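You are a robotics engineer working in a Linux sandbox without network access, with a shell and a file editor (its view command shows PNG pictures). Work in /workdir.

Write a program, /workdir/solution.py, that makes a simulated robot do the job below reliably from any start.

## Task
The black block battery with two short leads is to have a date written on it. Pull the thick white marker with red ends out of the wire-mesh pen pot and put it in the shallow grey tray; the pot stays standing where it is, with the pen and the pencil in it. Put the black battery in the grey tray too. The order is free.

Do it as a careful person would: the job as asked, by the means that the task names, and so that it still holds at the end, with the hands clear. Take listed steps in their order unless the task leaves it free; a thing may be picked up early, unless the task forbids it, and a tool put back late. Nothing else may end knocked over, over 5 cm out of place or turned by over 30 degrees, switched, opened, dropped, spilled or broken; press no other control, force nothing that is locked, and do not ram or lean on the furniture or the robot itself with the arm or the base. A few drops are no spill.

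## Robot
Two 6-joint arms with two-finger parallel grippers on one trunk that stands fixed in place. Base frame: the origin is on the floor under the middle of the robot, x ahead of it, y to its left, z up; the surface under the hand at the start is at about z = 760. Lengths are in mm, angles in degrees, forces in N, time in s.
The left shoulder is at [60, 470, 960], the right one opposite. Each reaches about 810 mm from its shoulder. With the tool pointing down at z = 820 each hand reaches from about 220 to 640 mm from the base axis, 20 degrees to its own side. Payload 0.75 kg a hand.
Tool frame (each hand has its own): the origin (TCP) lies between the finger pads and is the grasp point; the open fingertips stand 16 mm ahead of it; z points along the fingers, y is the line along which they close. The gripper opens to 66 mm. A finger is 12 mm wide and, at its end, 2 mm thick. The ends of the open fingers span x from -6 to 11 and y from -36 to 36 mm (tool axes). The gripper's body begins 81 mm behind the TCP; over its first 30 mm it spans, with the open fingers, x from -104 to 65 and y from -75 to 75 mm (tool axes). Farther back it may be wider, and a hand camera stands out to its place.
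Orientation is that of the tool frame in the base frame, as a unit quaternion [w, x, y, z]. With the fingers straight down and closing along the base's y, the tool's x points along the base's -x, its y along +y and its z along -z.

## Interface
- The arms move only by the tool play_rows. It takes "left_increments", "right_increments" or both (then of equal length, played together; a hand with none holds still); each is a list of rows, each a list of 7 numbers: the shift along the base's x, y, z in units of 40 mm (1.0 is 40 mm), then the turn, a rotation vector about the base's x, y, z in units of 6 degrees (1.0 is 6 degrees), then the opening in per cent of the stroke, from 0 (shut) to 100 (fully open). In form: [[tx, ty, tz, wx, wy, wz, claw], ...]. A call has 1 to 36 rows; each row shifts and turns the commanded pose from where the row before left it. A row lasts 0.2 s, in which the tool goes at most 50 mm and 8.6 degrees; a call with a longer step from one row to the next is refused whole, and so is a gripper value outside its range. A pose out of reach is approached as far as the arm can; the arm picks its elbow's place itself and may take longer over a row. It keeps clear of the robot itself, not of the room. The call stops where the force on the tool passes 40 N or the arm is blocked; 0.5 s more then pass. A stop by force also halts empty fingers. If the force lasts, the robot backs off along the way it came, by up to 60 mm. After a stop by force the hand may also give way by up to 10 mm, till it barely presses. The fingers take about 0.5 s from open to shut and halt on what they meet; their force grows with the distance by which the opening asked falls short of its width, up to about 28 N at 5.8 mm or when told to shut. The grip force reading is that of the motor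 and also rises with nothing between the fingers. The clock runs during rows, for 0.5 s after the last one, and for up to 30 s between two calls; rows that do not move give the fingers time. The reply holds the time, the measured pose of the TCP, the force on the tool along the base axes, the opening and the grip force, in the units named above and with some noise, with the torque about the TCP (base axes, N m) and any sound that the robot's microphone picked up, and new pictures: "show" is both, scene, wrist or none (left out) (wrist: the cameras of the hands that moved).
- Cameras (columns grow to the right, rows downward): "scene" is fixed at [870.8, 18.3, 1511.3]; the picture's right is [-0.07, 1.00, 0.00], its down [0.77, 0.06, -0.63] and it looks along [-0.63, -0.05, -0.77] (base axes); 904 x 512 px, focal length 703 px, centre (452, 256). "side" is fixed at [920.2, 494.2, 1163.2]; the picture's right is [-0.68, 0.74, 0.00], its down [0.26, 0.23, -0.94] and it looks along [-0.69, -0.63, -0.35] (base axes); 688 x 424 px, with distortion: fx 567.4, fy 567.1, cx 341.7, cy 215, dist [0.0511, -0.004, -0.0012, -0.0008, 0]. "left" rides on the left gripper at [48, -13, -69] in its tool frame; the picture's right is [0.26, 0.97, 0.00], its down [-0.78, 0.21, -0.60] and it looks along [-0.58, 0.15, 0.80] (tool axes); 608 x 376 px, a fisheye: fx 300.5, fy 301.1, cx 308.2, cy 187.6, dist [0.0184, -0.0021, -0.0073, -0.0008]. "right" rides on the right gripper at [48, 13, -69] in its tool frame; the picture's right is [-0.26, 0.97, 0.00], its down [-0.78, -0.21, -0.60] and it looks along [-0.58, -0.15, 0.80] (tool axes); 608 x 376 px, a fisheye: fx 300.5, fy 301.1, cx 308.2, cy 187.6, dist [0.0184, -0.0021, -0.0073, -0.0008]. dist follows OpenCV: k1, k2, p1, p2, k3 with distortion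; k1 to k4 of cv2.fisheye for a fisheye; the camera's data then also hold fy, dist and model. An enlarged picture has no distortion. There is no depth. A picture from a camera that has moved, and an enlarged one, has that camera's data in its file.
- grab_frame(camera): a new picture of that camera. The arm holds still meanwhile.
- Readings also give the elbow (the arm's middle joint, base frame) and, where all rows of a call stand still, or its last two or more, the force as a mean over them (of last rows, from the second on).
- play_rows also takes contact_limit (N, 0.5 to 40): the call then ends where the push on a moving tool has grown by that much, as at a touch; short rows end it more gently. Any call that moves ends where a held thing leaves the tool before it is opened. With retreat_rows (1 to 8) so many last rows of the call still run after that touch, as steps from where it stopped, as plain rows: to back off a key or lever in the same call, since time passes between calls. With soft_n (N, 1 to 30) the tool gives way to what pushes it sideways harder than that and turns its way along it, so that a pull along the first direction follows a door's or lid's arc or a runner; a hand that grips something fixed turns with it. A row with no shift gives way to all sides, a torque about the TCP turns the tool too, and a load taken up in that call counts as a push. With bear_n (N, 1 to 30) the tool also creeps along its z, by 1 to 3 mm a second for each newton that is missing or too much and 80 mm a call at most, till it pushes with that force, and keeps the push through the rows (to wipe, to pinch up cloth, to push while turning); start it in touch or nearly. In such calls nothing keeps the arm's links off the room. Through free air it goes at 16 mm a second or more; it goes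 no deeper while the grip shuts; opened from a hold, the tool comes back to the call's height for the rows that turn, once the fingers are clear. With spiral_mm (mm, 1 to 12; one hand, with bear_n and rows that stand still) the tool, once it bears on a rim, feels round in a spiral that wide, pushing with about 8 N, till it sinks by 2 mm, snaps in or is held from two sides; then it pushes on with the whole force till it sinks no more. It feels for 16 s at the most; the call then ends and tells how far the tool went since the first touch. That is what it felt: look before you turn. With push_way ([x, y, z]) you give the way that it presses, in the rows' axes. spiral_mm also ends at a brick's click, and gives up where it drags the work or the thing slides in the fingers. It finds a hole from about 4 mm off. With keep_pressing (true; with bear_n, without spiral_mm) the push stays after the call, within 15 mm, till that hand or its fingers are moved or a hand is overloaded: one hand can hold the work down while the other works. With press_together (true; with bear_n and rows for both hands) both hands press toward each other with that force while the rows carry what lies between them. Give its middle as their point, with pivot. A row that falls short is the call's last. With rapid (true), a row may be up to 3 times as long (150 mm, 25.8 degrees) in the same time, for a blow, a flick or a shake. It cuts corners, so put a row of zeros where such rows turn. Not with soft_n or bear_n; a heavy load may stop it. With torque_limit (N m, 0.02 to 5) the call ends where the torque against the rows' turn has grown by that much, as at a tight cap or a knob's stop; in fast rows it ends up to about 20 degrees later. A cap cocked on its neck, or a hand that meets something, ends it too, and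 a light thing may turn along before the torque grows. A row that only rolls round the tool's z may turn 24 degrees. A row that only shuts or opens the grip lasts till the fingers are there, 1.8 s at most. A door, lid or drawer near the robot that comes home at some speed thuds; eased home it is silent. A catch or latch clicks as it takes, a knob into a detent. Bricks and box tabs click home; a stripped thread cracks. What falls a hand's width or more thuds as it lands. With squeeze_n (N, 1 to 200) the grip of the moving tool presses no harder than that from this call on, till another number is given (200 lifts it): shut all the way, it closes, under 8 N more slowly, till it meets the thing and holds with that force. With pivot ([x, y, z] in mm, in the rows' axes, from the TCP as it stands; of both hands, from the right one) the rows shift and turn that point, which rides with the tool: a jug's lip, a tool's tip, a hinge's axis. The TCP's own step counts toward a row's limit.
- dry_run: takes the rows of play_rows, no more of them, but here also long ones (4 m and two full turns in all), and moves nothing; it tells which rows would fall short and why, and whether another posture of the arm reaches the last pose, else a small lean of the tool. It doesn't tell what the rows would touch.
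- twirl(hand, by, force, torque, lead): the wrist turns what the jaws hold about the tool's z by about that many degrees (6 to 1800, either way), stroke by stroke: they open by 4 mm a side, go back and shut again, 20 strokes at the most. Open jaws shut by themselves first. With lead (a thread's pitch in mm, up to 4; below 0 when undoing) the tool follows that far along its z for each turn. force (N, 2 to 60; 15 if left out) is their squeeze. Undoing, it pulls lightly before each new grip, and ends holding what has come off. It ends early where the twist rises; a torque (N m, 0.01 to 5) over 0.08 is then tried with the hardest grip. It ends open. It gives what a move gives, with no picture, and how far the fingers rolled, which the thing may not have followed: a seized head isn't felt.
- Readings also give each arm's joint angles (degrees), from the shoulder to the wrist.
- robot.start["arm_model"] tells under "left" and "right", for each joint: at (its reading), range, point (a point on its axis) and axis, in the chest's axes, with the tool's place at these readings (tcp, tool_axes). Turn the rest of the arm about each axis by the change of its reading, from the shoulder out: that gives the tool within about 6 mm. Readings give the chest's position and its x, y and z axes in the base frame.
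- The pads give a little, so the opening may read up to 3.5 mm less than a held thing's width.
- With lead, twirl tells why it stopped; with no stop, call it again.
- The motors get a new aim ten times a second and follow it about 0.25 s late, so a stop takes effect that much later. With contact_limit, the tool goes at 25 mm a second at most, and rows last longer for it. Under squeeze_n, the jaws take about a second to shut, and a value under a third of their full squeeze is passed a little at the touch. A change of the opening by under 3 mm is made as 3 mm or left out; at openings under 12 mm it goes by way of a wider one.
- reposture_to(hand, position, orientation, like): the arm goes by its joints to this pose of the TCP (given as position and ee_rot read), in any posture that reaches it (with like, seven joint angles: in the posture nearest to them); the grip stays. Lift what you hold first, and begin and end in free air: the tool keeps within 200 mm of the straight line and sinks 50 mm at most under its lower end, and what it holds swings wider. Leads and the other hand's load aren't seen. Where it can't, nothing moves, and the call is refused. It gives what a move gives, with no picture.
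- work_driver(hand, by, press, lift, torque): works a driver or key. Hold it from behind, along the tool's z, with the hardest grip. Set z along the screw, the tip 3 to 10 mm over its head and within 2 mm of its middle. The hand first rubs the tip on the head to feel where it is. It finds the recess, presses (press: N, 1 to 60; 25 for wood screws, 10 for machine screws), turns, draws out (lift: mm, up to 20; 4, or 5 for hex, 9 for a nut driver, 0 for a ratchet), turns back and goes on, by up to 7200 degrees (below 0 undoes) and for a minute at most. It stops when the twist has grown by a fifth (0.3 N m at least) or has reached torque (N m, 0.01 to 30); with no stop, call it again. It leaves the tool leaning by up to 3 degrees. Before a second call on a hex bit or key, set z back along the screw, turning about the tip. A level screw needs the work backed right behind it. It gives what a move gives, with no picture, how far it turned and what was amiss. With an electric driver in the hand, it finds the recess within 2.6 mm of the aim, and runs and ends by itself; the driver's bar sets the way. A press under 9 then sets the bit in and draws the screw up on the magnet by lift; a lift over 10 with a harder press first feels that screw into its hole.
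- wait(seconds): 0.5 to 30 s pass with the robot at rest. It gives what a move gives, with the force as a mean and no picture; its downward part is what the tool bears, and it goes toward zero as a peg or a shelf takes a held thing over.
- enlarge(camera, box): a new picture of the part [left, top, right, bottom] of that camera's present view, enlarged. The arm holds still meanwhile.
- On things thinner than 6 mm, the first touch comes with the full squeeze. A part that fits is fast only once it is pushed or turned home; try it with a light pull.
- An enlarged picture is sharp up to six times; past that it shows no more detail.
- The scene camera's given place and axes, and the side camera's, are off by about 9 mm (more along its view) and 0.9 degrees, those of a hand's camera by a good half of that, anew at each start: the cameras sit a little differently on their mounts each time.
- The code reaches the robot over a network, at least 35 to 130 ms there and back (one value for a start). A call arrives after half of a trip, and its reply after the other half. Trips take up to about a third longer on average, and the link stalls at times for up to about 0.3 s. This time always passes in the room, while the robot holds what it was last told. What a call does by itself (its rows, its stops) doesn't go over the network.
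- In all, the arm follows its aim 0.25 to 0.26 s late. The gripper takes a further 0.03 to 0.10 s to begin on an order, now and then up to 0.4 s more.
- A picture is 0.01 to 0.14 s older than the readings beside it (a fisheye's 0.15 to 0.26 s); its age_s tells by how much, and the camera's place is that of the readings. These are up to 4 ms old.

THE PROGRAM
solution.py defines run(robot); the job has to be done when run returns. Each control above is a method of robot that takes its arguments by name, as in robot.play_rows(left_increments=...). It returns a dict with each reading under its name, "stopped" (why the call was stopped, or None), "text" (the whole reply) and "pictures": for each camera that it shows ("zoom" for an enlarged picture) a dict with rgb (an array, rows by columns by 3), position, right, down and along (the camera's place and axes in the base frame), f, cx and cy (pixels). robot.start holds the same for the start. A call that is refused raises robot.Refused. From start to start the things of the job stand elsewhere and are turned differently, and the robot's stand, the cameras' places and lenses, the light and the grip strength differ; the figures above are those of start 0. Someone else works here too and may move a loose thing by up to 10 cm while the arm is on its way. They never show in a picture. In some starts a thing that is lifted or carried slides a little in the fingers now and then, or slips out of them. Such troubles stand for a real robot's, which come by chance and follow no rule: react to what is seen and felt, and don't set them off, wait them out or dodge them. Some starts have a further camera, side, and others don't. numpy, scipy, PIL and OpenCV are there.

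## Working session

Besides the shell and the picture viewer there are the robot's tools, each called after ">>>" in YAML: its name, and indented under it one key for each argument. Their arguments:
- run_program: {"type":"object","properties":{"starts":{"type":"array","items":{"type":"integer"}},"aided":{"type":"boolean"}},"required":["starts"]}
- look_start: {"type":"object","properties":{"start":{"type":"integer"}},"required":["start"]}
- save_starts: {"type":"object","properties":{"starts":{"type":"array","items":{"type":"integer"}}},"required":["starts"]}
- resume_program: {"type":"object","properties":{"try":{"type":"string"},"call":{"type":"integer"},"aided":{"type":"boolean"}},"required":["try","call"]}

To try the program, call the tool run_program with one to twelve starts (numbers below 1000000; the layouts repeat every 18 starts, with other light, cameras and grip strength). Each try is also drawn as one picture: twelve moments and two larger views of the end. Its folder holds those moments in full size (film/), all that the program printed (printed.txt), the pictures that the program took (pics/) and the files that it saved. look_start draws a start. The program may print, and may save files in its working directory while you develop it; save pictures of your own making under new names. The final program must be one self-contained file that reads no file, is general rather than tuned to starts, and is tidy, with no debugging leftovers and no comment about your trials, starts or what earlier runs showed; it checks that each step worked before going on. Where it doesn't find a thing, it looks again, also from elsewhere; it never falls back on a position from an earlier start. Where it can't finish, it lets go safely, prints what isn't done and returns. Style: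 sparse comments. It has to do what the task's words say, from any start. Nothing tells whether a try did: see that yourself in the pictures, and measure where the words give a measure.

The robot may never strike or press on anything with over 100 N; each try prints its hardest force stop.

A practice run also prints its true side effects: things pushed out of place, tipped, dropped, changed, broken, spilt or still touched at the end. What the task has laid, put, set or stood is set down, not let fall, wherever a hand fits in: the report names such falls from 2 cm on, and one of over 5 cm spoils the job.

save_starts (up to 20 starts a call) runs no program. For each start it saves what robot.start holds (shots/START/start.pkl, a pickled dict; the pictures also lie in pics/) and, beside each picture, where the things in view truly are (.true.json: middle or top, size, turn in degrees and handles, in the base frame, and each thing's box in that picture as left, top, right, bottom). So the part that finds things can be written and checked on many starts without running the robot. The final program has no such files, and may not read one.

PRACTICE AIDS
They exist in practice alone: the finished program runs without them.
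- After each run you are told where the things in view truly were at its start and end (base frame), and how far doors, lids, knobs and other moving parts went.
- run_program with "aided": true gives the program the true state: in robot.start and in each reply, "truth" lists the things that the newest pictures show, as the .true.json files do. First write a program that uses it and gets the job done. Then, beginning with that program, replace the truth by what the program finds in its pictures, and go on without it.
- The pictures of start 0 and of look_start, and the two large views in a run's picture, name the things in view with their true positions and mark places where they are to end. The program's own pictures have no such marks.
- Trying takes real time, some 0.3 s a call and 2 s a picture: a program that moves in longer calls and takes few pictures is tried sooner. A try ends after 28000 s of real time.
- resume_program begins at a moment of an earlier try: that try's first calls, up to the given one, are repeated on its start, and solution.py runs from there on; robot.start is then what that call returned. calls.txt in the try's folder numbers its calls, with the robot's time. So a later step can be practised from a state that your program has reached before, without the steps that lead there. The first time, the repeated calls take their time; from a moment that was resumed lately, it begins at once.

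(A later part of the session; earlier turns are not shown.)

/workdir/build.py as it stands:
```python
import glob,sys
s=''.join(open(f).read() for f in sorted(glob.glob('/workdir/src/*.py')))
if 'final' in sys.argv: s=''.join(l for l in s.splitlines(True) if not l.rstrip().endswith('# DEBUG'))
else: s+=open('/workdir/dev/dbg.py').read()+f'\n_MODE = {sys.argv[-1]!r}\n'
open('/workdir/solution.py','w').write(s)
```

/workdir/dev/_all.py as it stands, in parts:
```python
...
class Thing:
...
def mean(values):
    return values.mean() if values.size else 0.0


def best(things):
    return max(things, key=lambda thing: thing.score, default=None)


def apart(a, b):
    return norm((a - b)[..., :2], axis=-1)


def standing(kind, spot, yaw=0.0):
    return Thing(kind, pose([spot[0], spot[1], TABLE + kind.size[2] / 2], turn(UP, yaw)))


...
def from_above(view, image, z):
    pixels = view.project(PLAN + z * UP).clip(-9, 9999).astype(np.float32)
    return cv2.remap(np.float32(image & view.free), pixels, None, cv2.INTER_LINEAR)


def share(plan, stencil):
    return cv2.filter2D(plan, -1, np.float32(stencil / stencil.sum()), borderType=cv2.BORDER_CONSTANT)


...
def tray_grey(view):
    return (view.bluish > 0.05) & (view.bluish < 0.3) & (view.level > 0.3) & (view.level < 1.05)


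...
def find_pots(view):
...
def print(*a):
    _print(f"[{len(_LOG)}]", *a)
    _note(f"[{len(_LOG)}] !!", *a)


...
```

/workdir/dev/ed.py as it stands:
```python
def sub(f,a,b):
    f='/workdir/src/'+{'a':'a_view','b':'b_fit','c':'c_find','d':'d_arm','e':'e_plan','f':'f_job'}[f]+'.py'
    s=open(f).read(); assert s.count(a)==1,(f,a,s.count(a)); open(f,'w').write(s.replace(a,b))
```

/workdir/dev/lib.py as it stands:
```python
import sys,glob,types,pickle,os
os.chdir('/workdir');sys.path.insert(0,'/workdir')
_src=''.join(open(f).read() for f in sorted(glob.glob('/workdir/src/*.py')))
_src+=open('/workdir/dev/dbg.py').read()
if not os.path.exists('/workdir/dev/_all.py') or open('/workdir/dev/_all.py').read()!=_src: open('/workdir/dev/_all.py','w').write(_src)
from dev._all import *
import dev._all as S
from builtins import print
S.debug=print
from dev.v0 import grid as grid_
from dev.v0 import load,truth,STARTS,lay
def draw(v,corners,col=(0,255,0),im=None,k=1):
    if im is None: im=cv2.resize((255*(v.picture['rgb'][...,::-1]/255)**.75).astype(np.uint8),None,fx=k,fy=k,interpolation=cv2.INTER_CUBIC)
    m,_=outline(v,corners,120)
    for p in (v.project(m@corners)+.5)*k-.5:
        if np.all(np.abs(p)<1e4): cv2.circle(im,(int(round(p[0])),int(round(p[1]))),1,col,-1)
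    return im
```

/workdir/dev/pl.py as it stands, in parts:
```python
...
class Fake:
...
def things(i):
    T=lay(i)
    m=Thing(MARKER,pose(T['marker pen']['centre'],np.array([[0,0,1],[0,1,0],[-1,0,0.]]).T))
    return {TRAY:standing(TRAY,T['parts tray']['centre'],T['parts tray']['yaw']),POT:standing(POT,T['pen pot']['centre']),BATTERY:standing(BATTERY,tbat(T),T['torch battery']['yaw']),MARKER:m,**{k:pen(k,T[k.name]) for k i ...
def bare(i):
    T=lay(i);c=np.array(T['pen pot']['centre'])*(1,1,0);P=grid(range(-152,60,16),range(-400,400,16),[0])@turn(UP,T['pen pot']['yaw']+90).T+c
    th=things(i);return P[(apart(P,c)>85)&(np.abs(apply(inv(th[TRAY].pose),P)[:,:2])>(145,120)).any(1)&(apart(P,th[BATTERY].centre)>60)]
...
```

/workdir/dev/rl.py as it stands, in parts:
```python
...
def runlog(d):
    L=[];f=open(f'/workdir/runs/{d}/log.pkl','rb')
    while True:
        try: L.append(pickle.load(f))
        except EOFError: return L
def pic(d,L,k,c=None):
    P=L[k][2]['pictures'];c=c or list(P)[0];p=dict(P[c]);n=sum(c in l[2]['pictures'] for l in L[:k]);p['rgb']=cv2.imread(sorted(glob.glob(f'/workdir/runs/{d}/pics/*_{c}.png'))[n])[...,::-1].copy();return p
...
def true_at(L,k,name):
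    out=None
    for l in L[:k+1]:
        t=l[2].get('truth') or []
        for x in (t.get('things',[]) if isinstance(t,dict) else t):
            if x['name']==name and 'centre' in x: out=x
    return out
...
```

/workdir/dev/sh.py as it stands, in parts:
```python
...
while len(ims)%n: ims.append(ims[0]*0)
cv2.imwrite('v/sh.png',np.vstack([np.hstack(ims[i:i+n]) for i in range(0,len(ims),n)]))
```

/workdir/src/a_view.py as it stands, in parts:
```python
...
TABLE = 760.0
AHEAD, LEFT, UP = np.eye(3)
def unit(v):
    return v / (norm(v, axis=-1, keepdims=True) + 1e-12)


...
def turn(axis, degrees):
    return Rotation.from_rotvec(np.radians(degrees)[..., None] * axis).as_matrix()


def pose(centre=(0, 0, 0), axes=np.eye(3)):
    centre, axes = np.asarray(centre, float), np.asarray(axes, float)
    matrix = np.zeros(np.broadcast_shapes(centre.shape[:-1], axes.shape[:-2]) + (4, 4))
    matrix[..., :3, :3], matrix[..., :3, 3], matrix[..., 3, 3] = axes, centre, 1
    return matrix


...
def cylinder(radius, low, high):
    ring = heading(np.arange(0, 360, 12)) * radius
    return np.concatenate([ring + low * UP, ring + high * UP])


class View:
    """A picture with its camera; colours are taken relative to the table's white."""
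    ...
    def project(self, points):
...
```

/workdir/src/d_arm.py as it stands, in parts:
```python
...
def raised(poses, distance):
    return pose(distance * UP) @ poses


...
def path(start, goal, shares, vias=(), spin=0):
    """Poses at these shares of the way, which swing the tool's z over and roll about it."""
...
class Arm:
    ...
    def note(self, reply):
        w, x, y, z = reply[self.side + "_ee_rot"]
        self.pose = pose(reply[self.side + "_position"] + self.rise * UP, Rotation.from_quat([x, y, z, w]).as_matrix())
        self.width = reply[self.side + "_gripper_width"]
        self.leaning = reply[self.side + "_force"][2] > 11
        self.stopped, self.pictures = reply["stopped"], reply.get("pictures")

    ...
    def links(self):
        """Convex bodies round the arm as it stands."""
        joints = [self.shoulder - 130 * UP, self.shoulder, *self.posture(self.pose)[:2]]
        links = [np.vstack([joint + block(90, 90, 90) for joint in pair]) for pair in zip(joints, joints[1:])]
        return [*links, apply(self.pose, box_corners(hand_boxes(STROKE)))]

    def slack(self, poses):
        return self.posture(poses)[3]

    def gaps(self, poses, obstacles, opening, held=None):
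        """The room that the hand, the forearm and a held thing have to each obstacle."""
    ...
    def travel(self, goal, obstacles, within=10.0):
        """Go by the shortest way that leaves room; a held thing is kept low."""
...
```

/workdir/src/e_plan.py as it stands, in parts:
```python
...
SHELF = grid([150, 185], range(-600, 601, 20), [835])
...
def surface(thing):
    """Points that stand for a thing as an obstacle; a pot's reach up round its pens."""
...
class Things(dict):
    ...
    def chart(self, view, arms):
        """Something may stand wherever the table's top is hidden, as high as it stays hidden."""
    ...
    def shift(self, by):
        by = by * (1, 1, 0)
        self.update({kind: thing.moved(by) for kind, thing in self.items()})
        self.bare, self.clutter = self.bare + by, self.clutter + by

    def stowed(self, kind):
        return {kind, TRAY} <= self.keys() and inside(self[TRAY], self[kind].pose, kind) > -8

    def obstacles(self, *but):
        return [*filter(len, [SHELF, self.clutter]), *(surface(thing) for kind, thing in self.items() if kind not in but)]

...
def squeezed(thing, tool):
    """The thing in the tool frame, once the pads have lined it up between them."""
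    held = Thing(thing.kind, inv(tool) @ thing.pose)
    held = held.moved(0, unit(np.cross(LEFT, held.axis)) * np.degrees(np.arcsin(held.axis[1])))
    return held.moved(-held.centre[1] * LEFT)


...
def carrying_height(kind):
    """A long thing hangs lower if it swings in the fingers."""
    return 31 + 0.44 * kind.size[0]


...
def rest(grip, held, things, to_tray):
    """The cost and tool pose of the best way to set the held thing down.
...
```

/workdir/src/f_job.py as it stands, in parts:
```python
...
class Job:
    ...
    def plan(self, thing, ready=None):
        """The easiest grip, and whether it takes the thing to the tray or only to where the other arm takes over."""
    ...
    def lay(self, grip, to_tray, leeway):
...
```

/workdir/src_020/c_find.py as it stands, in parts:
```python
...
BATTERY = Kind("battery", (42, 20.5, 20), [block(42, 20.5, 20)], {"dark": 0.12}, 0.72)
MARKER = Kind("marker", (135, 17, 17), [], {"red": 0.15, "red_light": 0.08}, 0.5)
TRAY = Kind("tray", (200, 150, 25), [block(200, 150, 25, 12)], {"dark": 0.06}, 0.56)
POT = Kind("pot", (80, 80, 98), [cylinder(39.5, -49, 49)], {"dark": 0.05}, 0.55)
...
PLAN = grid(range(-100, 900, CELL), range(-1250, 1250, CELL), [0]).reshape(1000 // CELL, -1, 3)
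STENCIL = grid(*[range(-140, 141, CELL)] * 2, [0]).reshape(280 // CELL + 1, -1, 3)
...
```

```bash
cd /workdir/dev && cat > e_.py <<'EOF'
from ed import sub
sub('d','''        shares, ramp = np.linspace(0, 1, 28), 250
''','''        shares = np.linspace(0, 1, 28)
''')
sub('d','''np.minimum(gaps[:, :1] + ramp * shares, gaps[:, -1:] + ramp * (1 - shares)))''','''np.minimum(gaps[:, :1] + length / 2 * shares, gaps[:, -1:] + length / 2 * (1 - shares)))''')
sub('e','def chart(self, view, arms):','def chart(self, view, links):')
sub('e','*chain(*map(Arm.links, arms))]','*links]')
sub('a','from itertools import chain, product','from itertools import product')
sub('f','''                self.things.chart(view, self.arms)
''','''                overview = view, [link for arm in self.arms for link in arm.links()]
''')
sub('f','''            del self.things[kind]

    def park''','''            del self.things[kind]
        self.things.chart(*overview)

    def park''')
EOF
python e_.py && cd .. && python build.py && cd dev && cat > pl2.py <<'EOF'
# offline: plans and carrying paths with the chart from a run's scene picture
from rl import *
from pl import things as true_things, Fake
import time
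S.debug=lambda *a:0
def run(d):
    L=runlog(d);i=int(d.split('start')[1]);p=lay(i%18)['pen pot'];R=turn(UP,p['yaw']+90)
    c=np.array(p['centre'])*(1,1,0)+R@[150,320,0];torch=c+np.concatenate([cylinder(15,z,z+15) for z in (775,805,837)])
    k=[k for k,l in enumerate(L) if l[0]=='grab_frame' and 'scene' in l[2]['pictures']][-1]
    J=Job(Fake(i%18));v=View(pic(d,L,k));last=[l[2] for l in L[:k] if 'left_position' in l[2]][-1]
    for a in J.arms: a.note(last)
    th=true_things(i%18);t=true_at(L,k,'parts tray');th[TRAY]=standing(TRAY,t['centre'],t['yaw'])
    pot=best(find_pots(v));sh=(pot.centre-p['centre'])*(1,1,0);sh*=norm(sh)<60
    J.things.update(th);J.things.shift(sh);J.things.chart(v,[l for a in J.arms for l in a.links()]);J.things.shift(-sh)
    top=J.things.clutter[J.things.clutter[:,2]>845]
    print('---',d,i%18,'points',len(J.things.clutter),'torch',apart(top,c).min().round())
    for kd in (BATTERY,BATTERY,BATTERY,MARKER):
        if J.things.stowed(kd): continue
        t0=time.time();th=J.things[kd];g,pl=J.plan(th);held=squeezed(th,g.pose);arm=g.arm
        cost,goal=rest(g,held,J.things,pl);del J.things[kd];t1=time.time()
        arm.held=held;arm.opening=0;arm.width=kd.size[1]
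        arm.pose=pose(-70*unit(g.pose[:3,2]*(1,1,0)))@raised(g.pose,121) if th.upright else raised(g.pose,45);sl0=arm.slack(arm.pose)
        got={};arm.settle=lambda goal,w,step,**c:got.update(c);arm.reposture=lambda g:got.update(vias=(),spin='REPOSTURE')
        up=raised(goal,carrying_height(kd));arm.travel(up,J.things.obstacles())
        P=path(arm.pose,up,np.linspace(0,1,120),got['vias'],got['spin'] if got['spin']!='REPOSTURE' else 0)
        obs=[torch,surface(J.things[POT]),surface(J.things[TRAY]),SHELF]
        print('  ',kd.name[:3],arm.side[0],'T' if pl else 'R','c',round(g.cost),round(cost),'sl',sl0.round(),arm.slack(goal).round(),'len',norm(np.diff(P[:,:3,3],axis=0),axis=1).sum().round(),'spin',got['spin'],'zmax',P[:,2,3].max().round(),'gaps',arm.gaps(P,obs,arm.width,held).min(1).round(),'rest torch',arm.gaps(goal[None],[torch],30,held).round().item(),f'{t1-t0:.1f}+{time.time()-t1:.1f}s')
        J.things[kd]=Thing(kd,goal@held.pose);arm.held=None
for d in sys.argv[1:]: run(d)
EOF
ls ../runs | grep "^02[01]" | tr '\n' ' ' > l_.txt; (OMP_NUM_THREADS=1 python pl2.py $(cut -d' ' -f1-9 l_.txt) > o1.txt 2>&1 &  OMP_NUM_THREADS=1 python pl2.py $(cut -d' ' -f10,12- l_.txt) > o2.txt 2>&1; wait); cat o1.txt o2.txt
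```

```text
--- 020_start222 6 points 126 torch 16.0
   bat r R c 12 0 sl 55.0 70.0 len 235.0 spin 0 zmax 831.0 gaps [372.  15. 100.  73.] rest torch 368.0 1.0+0.1s
   bat l T c 0 8 sl 54.0 57.0 len 261.0 spin 0 zmax 832.0 gaps [155.  43.  26.  51.] rest torch 149.0 1.3+0.1s
   mar l T c 31 21 sl 53.0 27.0 len 270.0 spin -360 zmax 1005.0 gaps [182.  32.  74. 112.] rest torch 190.0 5.3+0.1s
--- 020_start224 8 points 36 torch 507.0
   bat r R c 27 2 sl 31.0 48.0 len 242.0 spin 360 zmax 836.0 gaps [281.  29.  48.  37.] rest torch 275.0 2.1+0.1s
   bat l T c 16 8 sl 71.0 69.0 len 115.0 spin 0 zmax 832.0 gaps [194.  86.  28.  67.] rest torch 189.0 1.2+0.2s
   mar l T c 31 18 sl 53.0 44.0 len 204.0 spin 0 zmax 1005.0 gaps [130.  32.  65. 176.] rest torch 98.0 4.8+0.1s
--- 020_start225 9 points 258 torch 7.0
   bat l T c 19 5 sl 31.0 39.0 len 605.0 spin 0 zmax 840.0 gaps [154.  42.  25.  78.] rest torch 142.0 0.5+0.3s
   mar l T c 25 18 sl 53.0 30.0 len 242.0 spin 0 zmax 1005.0 gaps [186.  30.  42.  93.] rest torch 205.0 6.2+0.1s
--- 020_start226 10 points 219 torch 13.0
   bat r R c 12 19 sl 86.0 29.0 len 211.0 spin 0 zmax 890.0 gaps [350.  24.  78. 107.] rest torch 345.0 3.3+0.3s
   bat l T c 11 8 sl 36.0 86.0 len 275.0 spin 0 zmax 888.0 gaps [133.  33.  41. 105.] rest torch 123.0 1.2+0.3s
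   mar l T c 28 23 sl 48.0 45.0 len 174.0 spin 0 zmax 997.0 gaps [195.  32.  70. 167.] rest torch 199.0 7.8+0.1s
--- 020_start227 11 points 229 torch 11.0
   bat r T c 23 31 sl 18.0 25.0 len 440.0 spin 0 zmax 891.0 gaps [256.  13.  37.  50.] rest torch 247.0 2.8+0.3s
   mar l T c 31 20 sl 47.0 70.0 len 151.0 spin 0 zmax 1005.0 gaps [143.  33.  74. 125.] rest torch 113.0 6.8+0.1s
--- 020_start228 12 points 199 torch 9.0
   bat r R c 10 0 sl 70.0 43.0 len 316.0 spin 0 zmax 832.0 gaps [336.  28.  51.  79.] rest torch 331.0 1.4+0.2s
   bat l T c 9 8 sl 68.0 30.0 len 213.0 spin 0 zmax 832.0 gaps [195.  31.  26.  52.] rest torch 190.0 1.4+0.1s
   mar l T c 28 20 sl 47.0 52.0 len 194.0 spin 360 zmax 1000.0 gaps [131.  31.  74. 203.] rest torch 99.0 6.1+0.1s
--- 020_start229 13 points 188 torch 13.0
   bat r T c 22 15 sl 64.0 34.0 len 469.0 spin 0 zmax 894.0 gaps [241.  13.  37.  59.] rest torch 224.0 4.0+0.3s
   mar l T c 35 30 sl 53.0 9.0 len 262.0 spin 0 zmax 1000.0 gaps [175.  33.  73.  86.] rest torch 190.0 6.8+0.1s
--- 020_start230 14 points 239 torch 17.0
   bat r T c 50 17 sl 23.0 30.0 len 437.0 spin 0 zmax 891.0 gaps [171.  12.  35.  51.] rest torch 160.0 3.0+0.3s
   mar l T c 36 17 sl 46.0 26.0 len 248.0 spin 0 zmax 1000.0 gaps [118.  33.  53. 145.] rest torch 118.0 5.2+0.1s
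--- 020_start231 15 points 194 torch 32.0
   bat r T c 22 40 sl 49.0 9.0 len 473.0 spin 0 zmax 891.0 gaps [144.  33.  36.  37.] rest torch 144.0 6.3+0.3s
   mar l T c 32 36 sl 46.0 16.0 len 282.0 spin 0 zmax 1000.0 gaps [ 97.  33.  63. 130.] rest torch 106.0 6.0+0.1s
--- 020_start232 16 points 229 torch 15.0
   bat r R c 10 21 sl 87.0 35.0 len 284.0 spin 0 zmax 882.0 gaps [358.  27.  58. 109.] rest torch 356.0 2.4+0.2s
   bat l T c 24 8 sl 31.0 68.0 len 245.0 spin 0 zmax 888.0 gaps [236.  38.  41. 102.] rest torch 230.0 1.2+0.3s
   mar l T c 26 23 sl 48.0 54.0 len 191.0 spin 360 zmax 1001.0 gaps [146.  31.  73. 192.] rest torch 125.0 7.4+0.1s
--- 021_start233 17 points 204 torch 10.0
   bat r T c 24 22 sl 59.0 23.0 len 343.0 spin 0 zmax 891.0 gaps [226.  15.  36.  97.] rest torch 223.0 2.4+0.3s
   mar l T c 26 14 sl 31.0 68.0 len 207.0 spin 360 zmax 1001.0 gaps [ 98.  31.  73. 217.] rest torch 64.0 4.8+0.1s
--- 021_start234 0 points 212 torch 72.0
   bat r R c 0 0 sl 67.0 46.0 len 449.0 spin 0 zmax 886.0 gaps [327.  30.  71.  84.] rest torch 324.0 1.4+0.3s
   bat l T c 2 8 sl 60.0 30.0 len 384.0 spin 0 zmax 889.0 gaps [129.  45.  41.  43.] rest torch 118.0 1.7+0.2s
   mar l T c 25 20 sl 34.0 55.0 len 196.0 spin 0 zmax 1005.0 gaps [125.  32.  73. 106.] rest torch 125.0 5.7+0.1s
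--- 021_start235 1 points 124 torch 12.0
   bat r R c 2 0 sl 57.0 33.0 len 277.0 spin 0 zmax 830.0 gaps [324.  36.  87.  86.] rest torch 316.0 1.5+0.1s
   bat l T c 0 8 sl 46.0 87.0 len 256.0 spin 0 zmax 832.0 gaps [111.  32.  28. 111.] rest torch 91.0 1.5+0.2s
   mar l T c 24 23 sl 48.0 30.0 len 164.0 spin 0 zmax 998.0 gaps [208.  32.  74. 194.] rest torch 211.0 6.3+0.1s
--- 021_start236 2 points 191 torch 12.0
   bat r T c 14 25 sl 83.0 21.0 len 400.0 spin 0 zmax 888.0 gaps [272.  21.  44.  93.] rest torch 264.0 3.2+0.3s
   mar l T c 26 18 sl 31.0 54.0 len 225.0 spin 360 zmax 1001.0 gaps [181.  31.  74.  99.] rest torch 190.0 5.7+0.1s
--- 021_start237 3 points 177 torch 5.0
   bat r R c 2 5 sl 75.0 34.0 len 359.0 spin 0 zmax 830.0 gaps [296.  17.  65.  84.] rest torch 292.0 1.3+0.3s
   bat l T c 24 8 sl 5.0 85.0 len 136.0 spin 0 zmax 832.0 gaps [184.  41.  28.  88.] rest torch 179.0 1.3+0.2s
   mar l T c 32 20 sl 37.0 27.0 len 256.0 spin 0 zmax 1000.0 gaps [163.  32.  58. 113.] rest torch 170.0 5.1+0.1s
--- 021_start238 4 points 236 torch 5.0
   bat r T c 49 18 sl 28.0 27.0 len 556.0 spin 0 zmax 895.0 gaps [190.  12.  33.  49.] rest torch 176.0 3.6+0.3s
   mar l T c 31 15 sl 45.0 40.0 len 203.0 spin 0 zmax 1005.0 gaps [ 92.  33.  68. 147.] rest torch 52.0 6.2+0.1s
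--- 021_start239 5 points 204 torch 4.0
   bat r T c 58 5 sl 30.0 33.0 len 539.0 spin 0 zmax 895.0 gaps [188.  14.  42.  57.] rest torch 178.0 0.7+0.3s
   mar l T c 39 15 sl 34.0 45.0 len 208.0 spin 0 zmax 1008.0 gaps [171.  33.  74.  78.] rest torch 225.0 7.4+0.1s
```

```bash
cd /workdir/dev; cat > e17.py <<'EOF'
from rl import *
from pl import things as true_things, Fake
ims=[]
for d in sys.argv[1:]:
    L=runlog(d);i=int(d.split('start')[1]);p=lay(i%18)['pen pot']
    k=[k for k,l in enumerate(L) if l[0]=='grab_frame' and 'scene' in l[2]['pictures']][-1]
    J=Job(Fake(i%18));v=View(pic(d,L,k));last=[l[2] for l in L[:k] if 'left_position' in l[2]][-1]
    for a in J.arms: a.note(last)
    th=true_things(i%18);t=true_at(L,k,'parts tray');th[TRAY]=standing(TRAY,t['centre'],t['yaw'])
    pot=best(find_pots(v));sh=(pot.centre-p['centre'])*(1,1,0);sh*=norm(sh)<60
    J.things.update(th);J.things.shift(sh);J.things.chart(v,[l for a in J.arms for l in a.links()]);P=J.things.clutter
    im=np.uint8(255*np.clip(v.picture['rgb']/v.white.mean()*.8,0,1)**.8)[...,::-1].copy()
    for q in P:
        x,y=v.project(q).round().astype(int);cv2.circle(im,(int(x),int(y)),2,{800:(0,255,0),825:(0,255,255),850:(0,0,255)}[int(q[2])],-1)
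    cv2.putText(im,d,(5,25),0,.8,(0,255,0),2);ims.append(cv2.resize(im,(500,283),interpolation=cv2.INTER_AREA))
while len(ims)%3: ims.append(ims[0]*0)
cv2.imwrite('v/sh.png',np.vstack([np.hstack(ims[i:i+3]) for i in range(0,len(ims),3)]))
EOF
OMP_NUM_THREADS=1 python e17.py 020_start224 020_start226 020_start227 020_start232 021_start234 021_start237
```

```text
(no output)
```

View /workdir/v/sh.png

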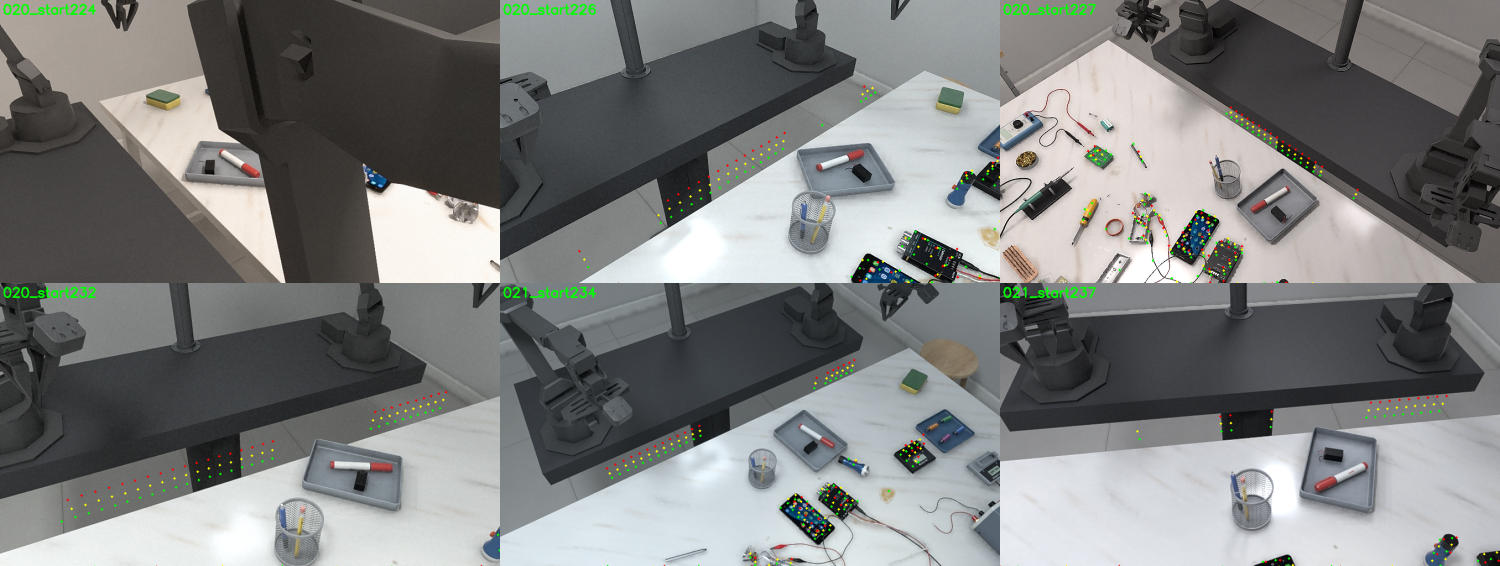

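```bash
cd /workdir/dev && cat > e_.py <<'EOF'
from ed import sub
sub('e','''        flat = from_above(view, white, TABLE)
        self.bare = PLAN[::4, ::4][share(flat, norm(STENCIL, axis=-1) < 50)[::4, ::4] > 0.97]
''','''        bare = share(from_above(view, white, TABLE), norm(STENCIL, axis=-1) < 50) > 0.97
        self.bare = PLAN[::4, ::4][bare[::4, ::4]]
''')
sub('e','''        hidden, bounds = np.logical_or.accumulate(flat[::6, ::6] > 0.5), []
''','''        hidden, bounds = from_above(view, white | tray_grey(view), TABLE)[::6, ::6].cumsum(0) > 2.5, []  # past the near edge
''')
EOF
python e_.py && cd .. && python build.py && cd dev; (OMP_NUM_THREADS=1 python pl2.py $(cut -d' ' -f1-9 l_.txt) > o1.txt 2>&1 &  OMP_NUM_THREADS=1 python pl2.py $(cut -d' ' -f10,12- l_.txt) > o2.txt 2>&1; wait); cat o1.txt o2.txt | grep -v "mar l" | sed -E 's/ rest torch.*//'; OMP_NUM_THREADS=1 python e17.py 020_start228 020_start226 020_start227 020_start232 021_start234 021_start237
```

```text
--- 020_start222 6 points 126 torch 16.0
   bat r R c 12 0 sl 55.0 70.0 len 235.0 spin 0 zmax 831.0 gaps [372.  15. 100.  73.]
   bat l T c 0 8 sl 54.0 57.0 len 261.0 spin 0 zmax 832.0 gaps [155.  43.  26.  51.]
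--- 020_start224 8 points 27 torch 507.0
   bat r R c 27 2 sl 31.0 48.0 len 242.0 spin 360 zmax 836.0 gaps [281.  29.  48.  37.]
   bat l T c 16 8 sl 71.0 69.0 len 115.0 spin 0 zmax 832.0 gaps [194.  86.  28.  67.]
--- 020_start225 9 points 251 torch 7.0
   bat l T c 19 5 sl 31.0 39.0 len 605.0 spin 0 zmax 840.0 gaps [154.  42.  25.  78.]
--- 020_start226 10 points 224 torch 13.0
   bat r R c 12 14 sl 70.0 27.0 len 190.0 spin 0 zmax 834.0 gaps [353.  25.  89. 127.]
   bat l T c 21 5 sl 38.0 76.0 len 281.0 spin 0 zmax 892.0 gaps [167.  30.  41. 109.]
--- 020_start227 11 points 177 torch 11.0
   bat r R c 2 0 sl 69.0 69.0 len 381.0 spin 0 zmax 830.0 gaps [347.  24. 106.  50.]
   bat l T c 2 8 sl 31.0 66.0 len 302.0 spin 0 zmax 888.0 gaps [185.  44.  41.  38.]
--- 020_start228 12 points 241 torch 9.0
   bat r R c 10 0 sl 70.0 43.0 len 316.0 spin 0 zmax 832.0 gaps [336.  28.  51.  79.]
   bat l T c 9 8 sl 68.0 30.0 len 213.0 spin 0 zmax 832.0 gaps [195.  31.  26.  52.]
--- 020_start229 13 points 128 torch 13.0
   bat r T c 22 15 sl 64.0 34.0 len 555.0 spin 0 zmax 895.0 gaps [241.  25.  35.  42.]
--- 020_start230 14 points 152 torch 17.0
   bat r T c 37 18 sl 24.0 27.0 len 431.0 spin 0 zmax 892.0 gaps [171.   9.  35.  30.]
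--- 020_start231 15 points 164 torch 32.0
   bat r T c 21 36 sl 68.0 12.0 len 474.0 spin -360 zmax 887.0 gaps [144.  34.  33.  27.]
--- 020_start232 16 points 146 torch 15.0
   bat r R c 2 1 sl 76.0 37.0 len 241.0 spin 0 zmax 830.0 gaps [325.  34.  53.  69.]
   bat l T c 5 8 sl 30.0 68.0 len 189.0 spin 0 zmax 832.0 gaps [236.  33.  28. 129.]
--- 021_start233 17 points 126 torch 10.0
   bat r T c 24 22 sl 59.0 23.0 len 447.0 spin 0 zmax 891.0 gaps [226.  35.  36.  43.]
--- 021_start234 0 points 180 torch 72.0
   bat r R c 0 0 sl 67.0 46.0 len 449.0 spin 0 zmax 886.0 gaps [327.  30.  71.  84.]
   bat l T c 2 8 sl 60.0 30.0 len 384.0 spin 0 zmax 889.0 gaps [129.  45.  41.  43.]
--- 021_start235 1 points 179 torch 12.0
   bat r R c 2 0 sl 57.0 33.0 len 277.0 spin 0 zmax 830.0 gaps [324.  36.  87.  86.]
   bat l T c 0 8 sl 46.0 87.0 len 256.0 spin 0 zmax 832.0 gaps [111.  32.  28. 111.]
--- 021_start236 2 points 120 torch 12.0
   bat r T c 7 14 sl 64.0 42.0 len 353.0 spin 0 zmax 890.0 gaps [266.  50.  39.  83.]
--- 021_start237 3 points 226 torch 5.0
   bat r R c 2 5 sl 75.0 34.0 len 470.0 spin 0 zmax 887.0 gaps [296.  30.  65.  55.]
   bat l T c 24 8 sl 5.0 85.0 len 136.0 spin 0 zmax 832.0 gaps [184.  41.  28.  88.]
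--- 021_start238 4 points 143 torch 5.0
   bat r T c 49 18 sl 28.0 27.0 len 556.0 spin 0 zmax 895.0 gaps [190.  12.  33.  49.]
--- 021_start239 5 points 135 torch 4.0
   bat r T c 58 5 sl 30.0 33.0 len 539.0 spin 0 zmax 895.0 gaps [188.  14.  42.  57.]
```

View /workdir/v/sh.png

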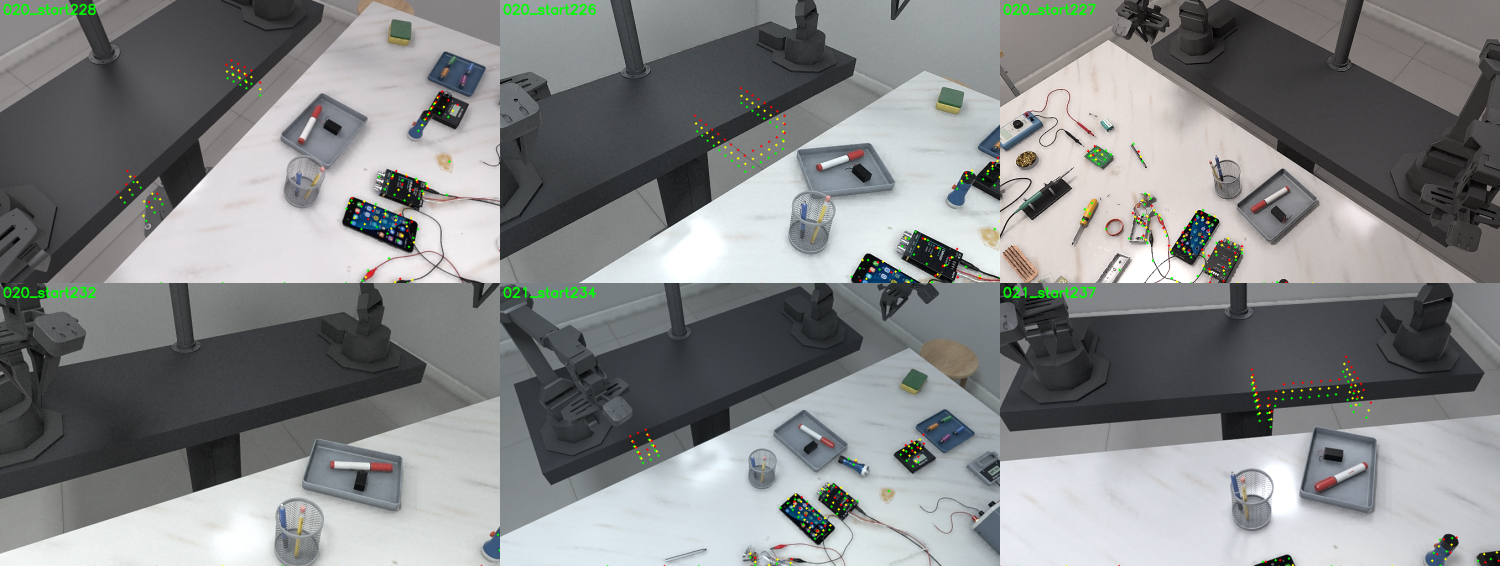

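```bash
cd /workdir; wc -l src/*.py; cat src/e_plan.py
```

```text
  165 src/a_view.py
   64 src/b_fit.py
  320 src/c_find.py
  258 src/d_arm.py
  207 src/e_plan.py
  362 src/f_job.py
 1376 total


GRIP_OPENING = 48.0
SHELF = grid([150, 185], range(-600, 601, 20), [835])


@dataclass(frozen=True)
class Grip:
    """A tool pose on a thing, and the tool's axes that set the thing down level."""
    arm: Arm
    pose: np.ndarray
    level: np.ndarray
    cost: float

    def like(self, other):
        return self.arm is other.arm and norm(turn_between(self.pose, other.pose)) < 22


def surface(thing):
    """Points that stand for a thing as an obstacle; a pot's reach up round its pens."""
    length, width, height = np.array(thing.kind.size) / 2
    if thing.kind is POT:
        rings = [(40, z) for z in (-45, -20, 5, 30, 49)] + [(42, 75), (42, 100), (44, 126), (22, 126)]
        return thing.centre + np.concatenate([radius * heading(np.arange(0, 360, 15)) + z * UP for radius, z in rings])
    if thing.kind is TRAY:
        top = grid(np.linspace(-length, length, 21), np.linspace(-width, width, 16), [height])
        return apply(thing.pose, top[(np.abs(top[:, :2]) > (length - 1, width - 1)).any(1)])
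    return apply(thing.pose, grid(np.linspace(-length, length, int(length / 6) + 1), (-width, width), (-height, height)))


class Things(dict):
    """The known things by their kinds, the table's bare places, and the bounds of whatever else is on it."""
    bare = clutter = np.zeros((0, 3))

    def chart(self, view, links):
        """Something may stand wherever the table's top is hidden, as high as it stays hidden."""
        white = (view.level > 0.7) & ~((view.bluish > 0.08) & tray_grey(view))
        bare = share(from_above(view, white, TABLE), norm(STENCIL, axis=-1) < 50) > 0.97
        self.bare = PLAN[::4, ::4][bare[::4, ::4]]
        plain = (view.level > 0.55) & (np.ptp(view.tone, axis=2) < 0.25 * view.level)
        known = np.any([view.area(body) for body in [*map(surface, self.values()), *links]], 0)
        clear = ndimage.binary_erosion(plain, iterations=3, border_value=1) | ndimage.binary_dilation(known, iterations=20)
        hidden, bounds = from_above(view, white | tray_grey(view), TABLE)[::6, ::6].cumsum(0) > 2.5, []  # past the near edge
        for z in TABLE + np.array([15, 40, 65, 90]):
            hidden &= from_above(view, clear, z)[::6, ::6] < 0.5
            bounds.append(PLAN[::6, ::6][hidden & ~ndimage.binary_erosion(hidden)] + z * UP)
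        bounds = np.concatenate(bounds[1:])
        self.clutter = bounds[apart(bounds[:, None], self.middles()).min(1) < 340]

    def middles(self):
        return np.array([thing.centre for thing in self.values() if not thing.upright] or grid([420], (-200, 0, 200), [TABLE]))

    def shift(self, by):
        by = by * (1, 1, 0)
        self.update({kind: thing.moved(by) for kind, thing in self.items()})
        self.bare, self.clutter = self.bare + by, self.clutter + by

    def stowed(self, kind):
        return {kind, TRAY} <= self.keys() and inside(self[TRAY], self[kind].pose, kind) > -8

    def obstacles(self, *but):
        return [*filter(len, [SHELF, self.clutter]), *(surface(thing) for kind, thing in self.items() if kind not in but)]

    def obstacles_round(self, thing):
        """Only a hand that takes the marker out of the pot may go in among the pens."""
        if not thing.upright:
            return self.obstacles(thing.kind, PEN, PENCIL)
        pot = surface(self[POT])
        return self.obstacles(MARKER, POT) + [pot[pot[:, 2] < POT_RIM + 1]]


def lack(values, wanted):
    return np.maximum(wanted - values, 0)


def tool_axes(closing, pitch):
    """The fingers close along these lines, and point down but for a pitch about them."""
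    pointing = (turn(closing, pitch) @ unit(closing * closing[:, 2:] - UP)[..., None])[..., 0]
    return np.stack([np.cross(closing, pointing), closing, pointing], -1)


def grips_from_above(thing):
    """Tool poses on a thing that lies on its side, their levelled axes and costs."""
    bearings = bearing_of(thing.axis) + np.array([-90, 90])
    skews, shifts = (range(-24, 25, 12), (0, -8, 8)) if thing.kind is BATTERY else ((0,), range(-45, 46, 15))
    bearing, skew, roll, pitch, shift = grid(bearings, skews, range(-16, 17, 8), range(-40, 41, 8), shifts).T
    axes = tool_axes(unit(heading(bearing + skew) + np.tan(np.radians(roll))[:, None] * UP), pitch)
    poses = pose(thing.centre + shift[:, None] * thing.axis, axes) @ pose([-PAD, 0, -9])
    underside = thing.centre[2] + shift * thing.axis[2] - thing.kind.size[2] / 2
    poses[:, 2, 3] += underside + 2.5 - lowest(poses, hand_boxes(GRIP_OPENING)[:1])
    slope = np.degrees(np.arcsin(thing.axis[2]))
    cost = np.abs([skew, roll, pitch, shift]).T @ (0.9, 1.2, 0.3, 34 / thing.kind.size[0]) + lack(32 - np.abs(pitch), 0)
    return poses, turn(unit(np.cross(UP, thing.axis)), slope) @ axes, cost


def grips_from_beside(marker):
    """Tool poses across the top of a standing marker, the axes that lay it flat, foot first, and costs."""
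    spin, pitch, depth = grid(range(0, 360, 10), range(-80, 81, 6), (15, 19, 23)).T
    closing = turn(marker.axis, spin) @ marker.pose[:3, 1]
    axes = tool_axes(closing, pitch)
    slant = np.degrees(np.arccos(-axes[:, :, 2] @ marker.axis))
    poses = pose(marker.centre + (MARKER.size[0] / 2 - depth)[:, None] * marker.axis, axes) @ pose([-PAD, 0, -6])
    up = -unit(axes[:, :, 2] + np.cos(np.radians(slant))[:, None] * marker.axis)
    flat = np.stack([np.broadcast_to(marker.axis, up.shape), np.cross(up, marker.axis), up], 1)
    cost = 40 * np.abs(closing[:, 2]) + 0.3 * np.abs(slant - 66) + 1.5 * (23 - depth)
    usable = (slant > 50) & (slant < 85) & (np.abs(closing[:, 2]) < 0.45)
    return poses[usable], (turn(LEFT, -4) @ flat @ axes)[usable], cost[usable]


def grips(arm, thing, things):
    """The grips that the arm can take, the easiest first."""
    poses, levels, cost = grips_from_beside(thing) if thing.upright else grips_from_above(thing)
    lift = 140 if thing.upright else carrying_height(thing.kind)
    slack = np.min([arm.slack(stage) for stage in (poses, backed(poses, 110), raised(poses, lift))], 0)
    able = slack > 3
    if not able.any():
        return []
    poses, levels, cost = poses[able], levels[able], cost[able] + 0.8 * lack(slack[able], 25)
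    gaps = np.min([arm.gaps(backed(poses, back), things.obstacles_round(thing), GRIP_OPENING) for back in (0, 40, 80, 120)], 0)
    cost += (0.8 * lack(gaps, 28) + 3 * lack(gaps, 7) + 100 * (gaps < 1)).sum(0)
    return [Grip(arm, poses[i], levels[i], cost[i]) for i in np.argsort(cost)]


def vantage(tool, thing):
    """A pose short of a grip, from which the hand camera has the thing in view."""
    middle = (inv(tool) @ thing.pose)[0, 3]
    return tool @ pose([middle + 58 if thing.kind is MARKER and not thing.upright else 15, 0, -110])


def squeezed(thing, tool):
    """The thing in the tool frame, once the pads have lined it up between them."""
    held = Thing(thing.kind, inv(tool) @ thing.pose)
    held = held.moved(0, unit(np.cross(LEFT, held.axis)) * np.degrees(np.arcsin(held.axis[1])))
    return held.moved(-held.centre[1] * LEFT)


def inside(tray, poses, kind):
    """How far the thing at these poses keeps within the tray's walls."""
    corners = apply(inv(tray.pose) @ poses, block(*kind.size))
    return (TRAY_FLOOR - np.abs(corners[..., :2])).min((-1, -2))


def carrying_height(kind):
    """A long thing hangs lower if it swings in the fingers."""
    return 31 + 0.44 * kind.size[0]


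def release_opening(kind):
    return kind.size[1] + 14


def rest(grip, held, things, to_tray):
    """The cost and tool pose of the best way to set the held thing down.

    That is in the tray, or else at one of the bare places, where the other arm can take it.
    """
    arm, tray, kind = grip.arm, things[TRAY], held.kind
    if to_tray:
        places = apply(tray.pose, grid(range(-70, 71, 14), range(-48, 49, 12), [0]))
    else:
        places = things.bare[apart(things.bare, arm.shoulder) < 700]
        places = places[np.argsort(apart(places, arm.shoulder * (1, -1, 1)))[:150]]
    turns = pose(axes=turn(UP, np.arange(0, 360, 7.5)) @ grip.level)
    turns[:, :2, 3] = -(turns @ held.pose)[:, :2, 3]
    bottom = np.minimum(lowest(turns @ held.pose, body_box(kind)) + 4 * (kind is MARKER), lowest(turns, hand_boxes(kind.size[1])))
    turns[:, 2, 3] = (FLOOR if to_tray else TABLE) - bottom
    poses = (pose(places * (1, 1, 0))[:, None] @ turns).reshape(-1, 4, 4)
    _, _, angles, slack = arm.posture(poses)
    slack = np.minimum(slack, arm.slack(raised(poses, carrying_height(kind))))
    cost = 0.8 * lack(slack, 25) + np.where(slack > 3, 0, np.inf)
    cost += 0.03 * lack(150, np.abs(angles.T - arm.posture(grip.pose)[2]).max(1))
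    if to_tray:
        margin = inside(tray, poses @ held.pose, kind)
        cost += 1.2 * lack(margin, 26) + np.where(margin > 8, 0, np.inf)
        if kind is BATTERY:
            cost += lack(np.abs((inv(tray.pose) @ poses @ held.pose)[:, :2, 3]), (45, 32)) @ (0.2, 0.6)
    else:
        cost += 0.6 * lack(550, apart((poses @ held.pose)[:, :3, 3], arm.shoulder * (1, -1, 1)))
    around = [surface(tray), *things.obstacles(kind, TRAY)]
    found = np.inf, None
    for batch in np.array_split(np.argsort(cost), len(cost) // 100 + 1):
        if not len(batch) or cost[batch[0]] >= found[0]:
            break
        gaps = arm.gaps(poses[batch], around, release_opening(kind), held)
        total = cost[batch] + (0.8 * lack(gaps, 24) + 3 * lack(gaps, 8) + 100 * (gaps < 1)).sum(0)
        total += 0.4 * lack(gaps[1:].min(0), 42)
        if total.min() < found[0]:
            found = total.min(), poses[batch[total.argmin()]]
    return found


def crowding(arm, poses, points, eyes):
    """How much the arm at these poses is in the way of work at the points, and of the cameras' sight of them."""
    elbow, wrist = arm.posture(poses)[:2]
    bracket = apply(poses, [[-85, 0, -110]])[:, 0]
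    body = np.stack([(arm.shoulder + elbow) / 2, elbow, (elbow + wrist) / 2, wrist, bracket, poses[:, :3, 3]], 1)
    cost = 3 * lack(apart(body[:, :, None], points).min((1, 2)), 330)
    for weight, eye in zip((3, 1), eyes):
        cost += weight * np.mean([lack(distance_to_line(body, eye, point).min(1), 130) for point in points], 0)
    return cost


def parking(arm, points, eyes):
    bearings = np.sign(arm.shoulder[1]) * np.arange(-30.0, 91, 15)
    spots = pose(arm.shoulder + 250 * heading(bearings) + 70 * UP, turn(UP, bearings) @ DOWN)
    poses = np.concatenate([arm.pose[None], spots])
    return poses[np.argmin(crowding(arm, poses, points, eyes) + 0.03 * norm(poses[:, :3, 3] - arm.pose[:3, 3], axis=1))]
```

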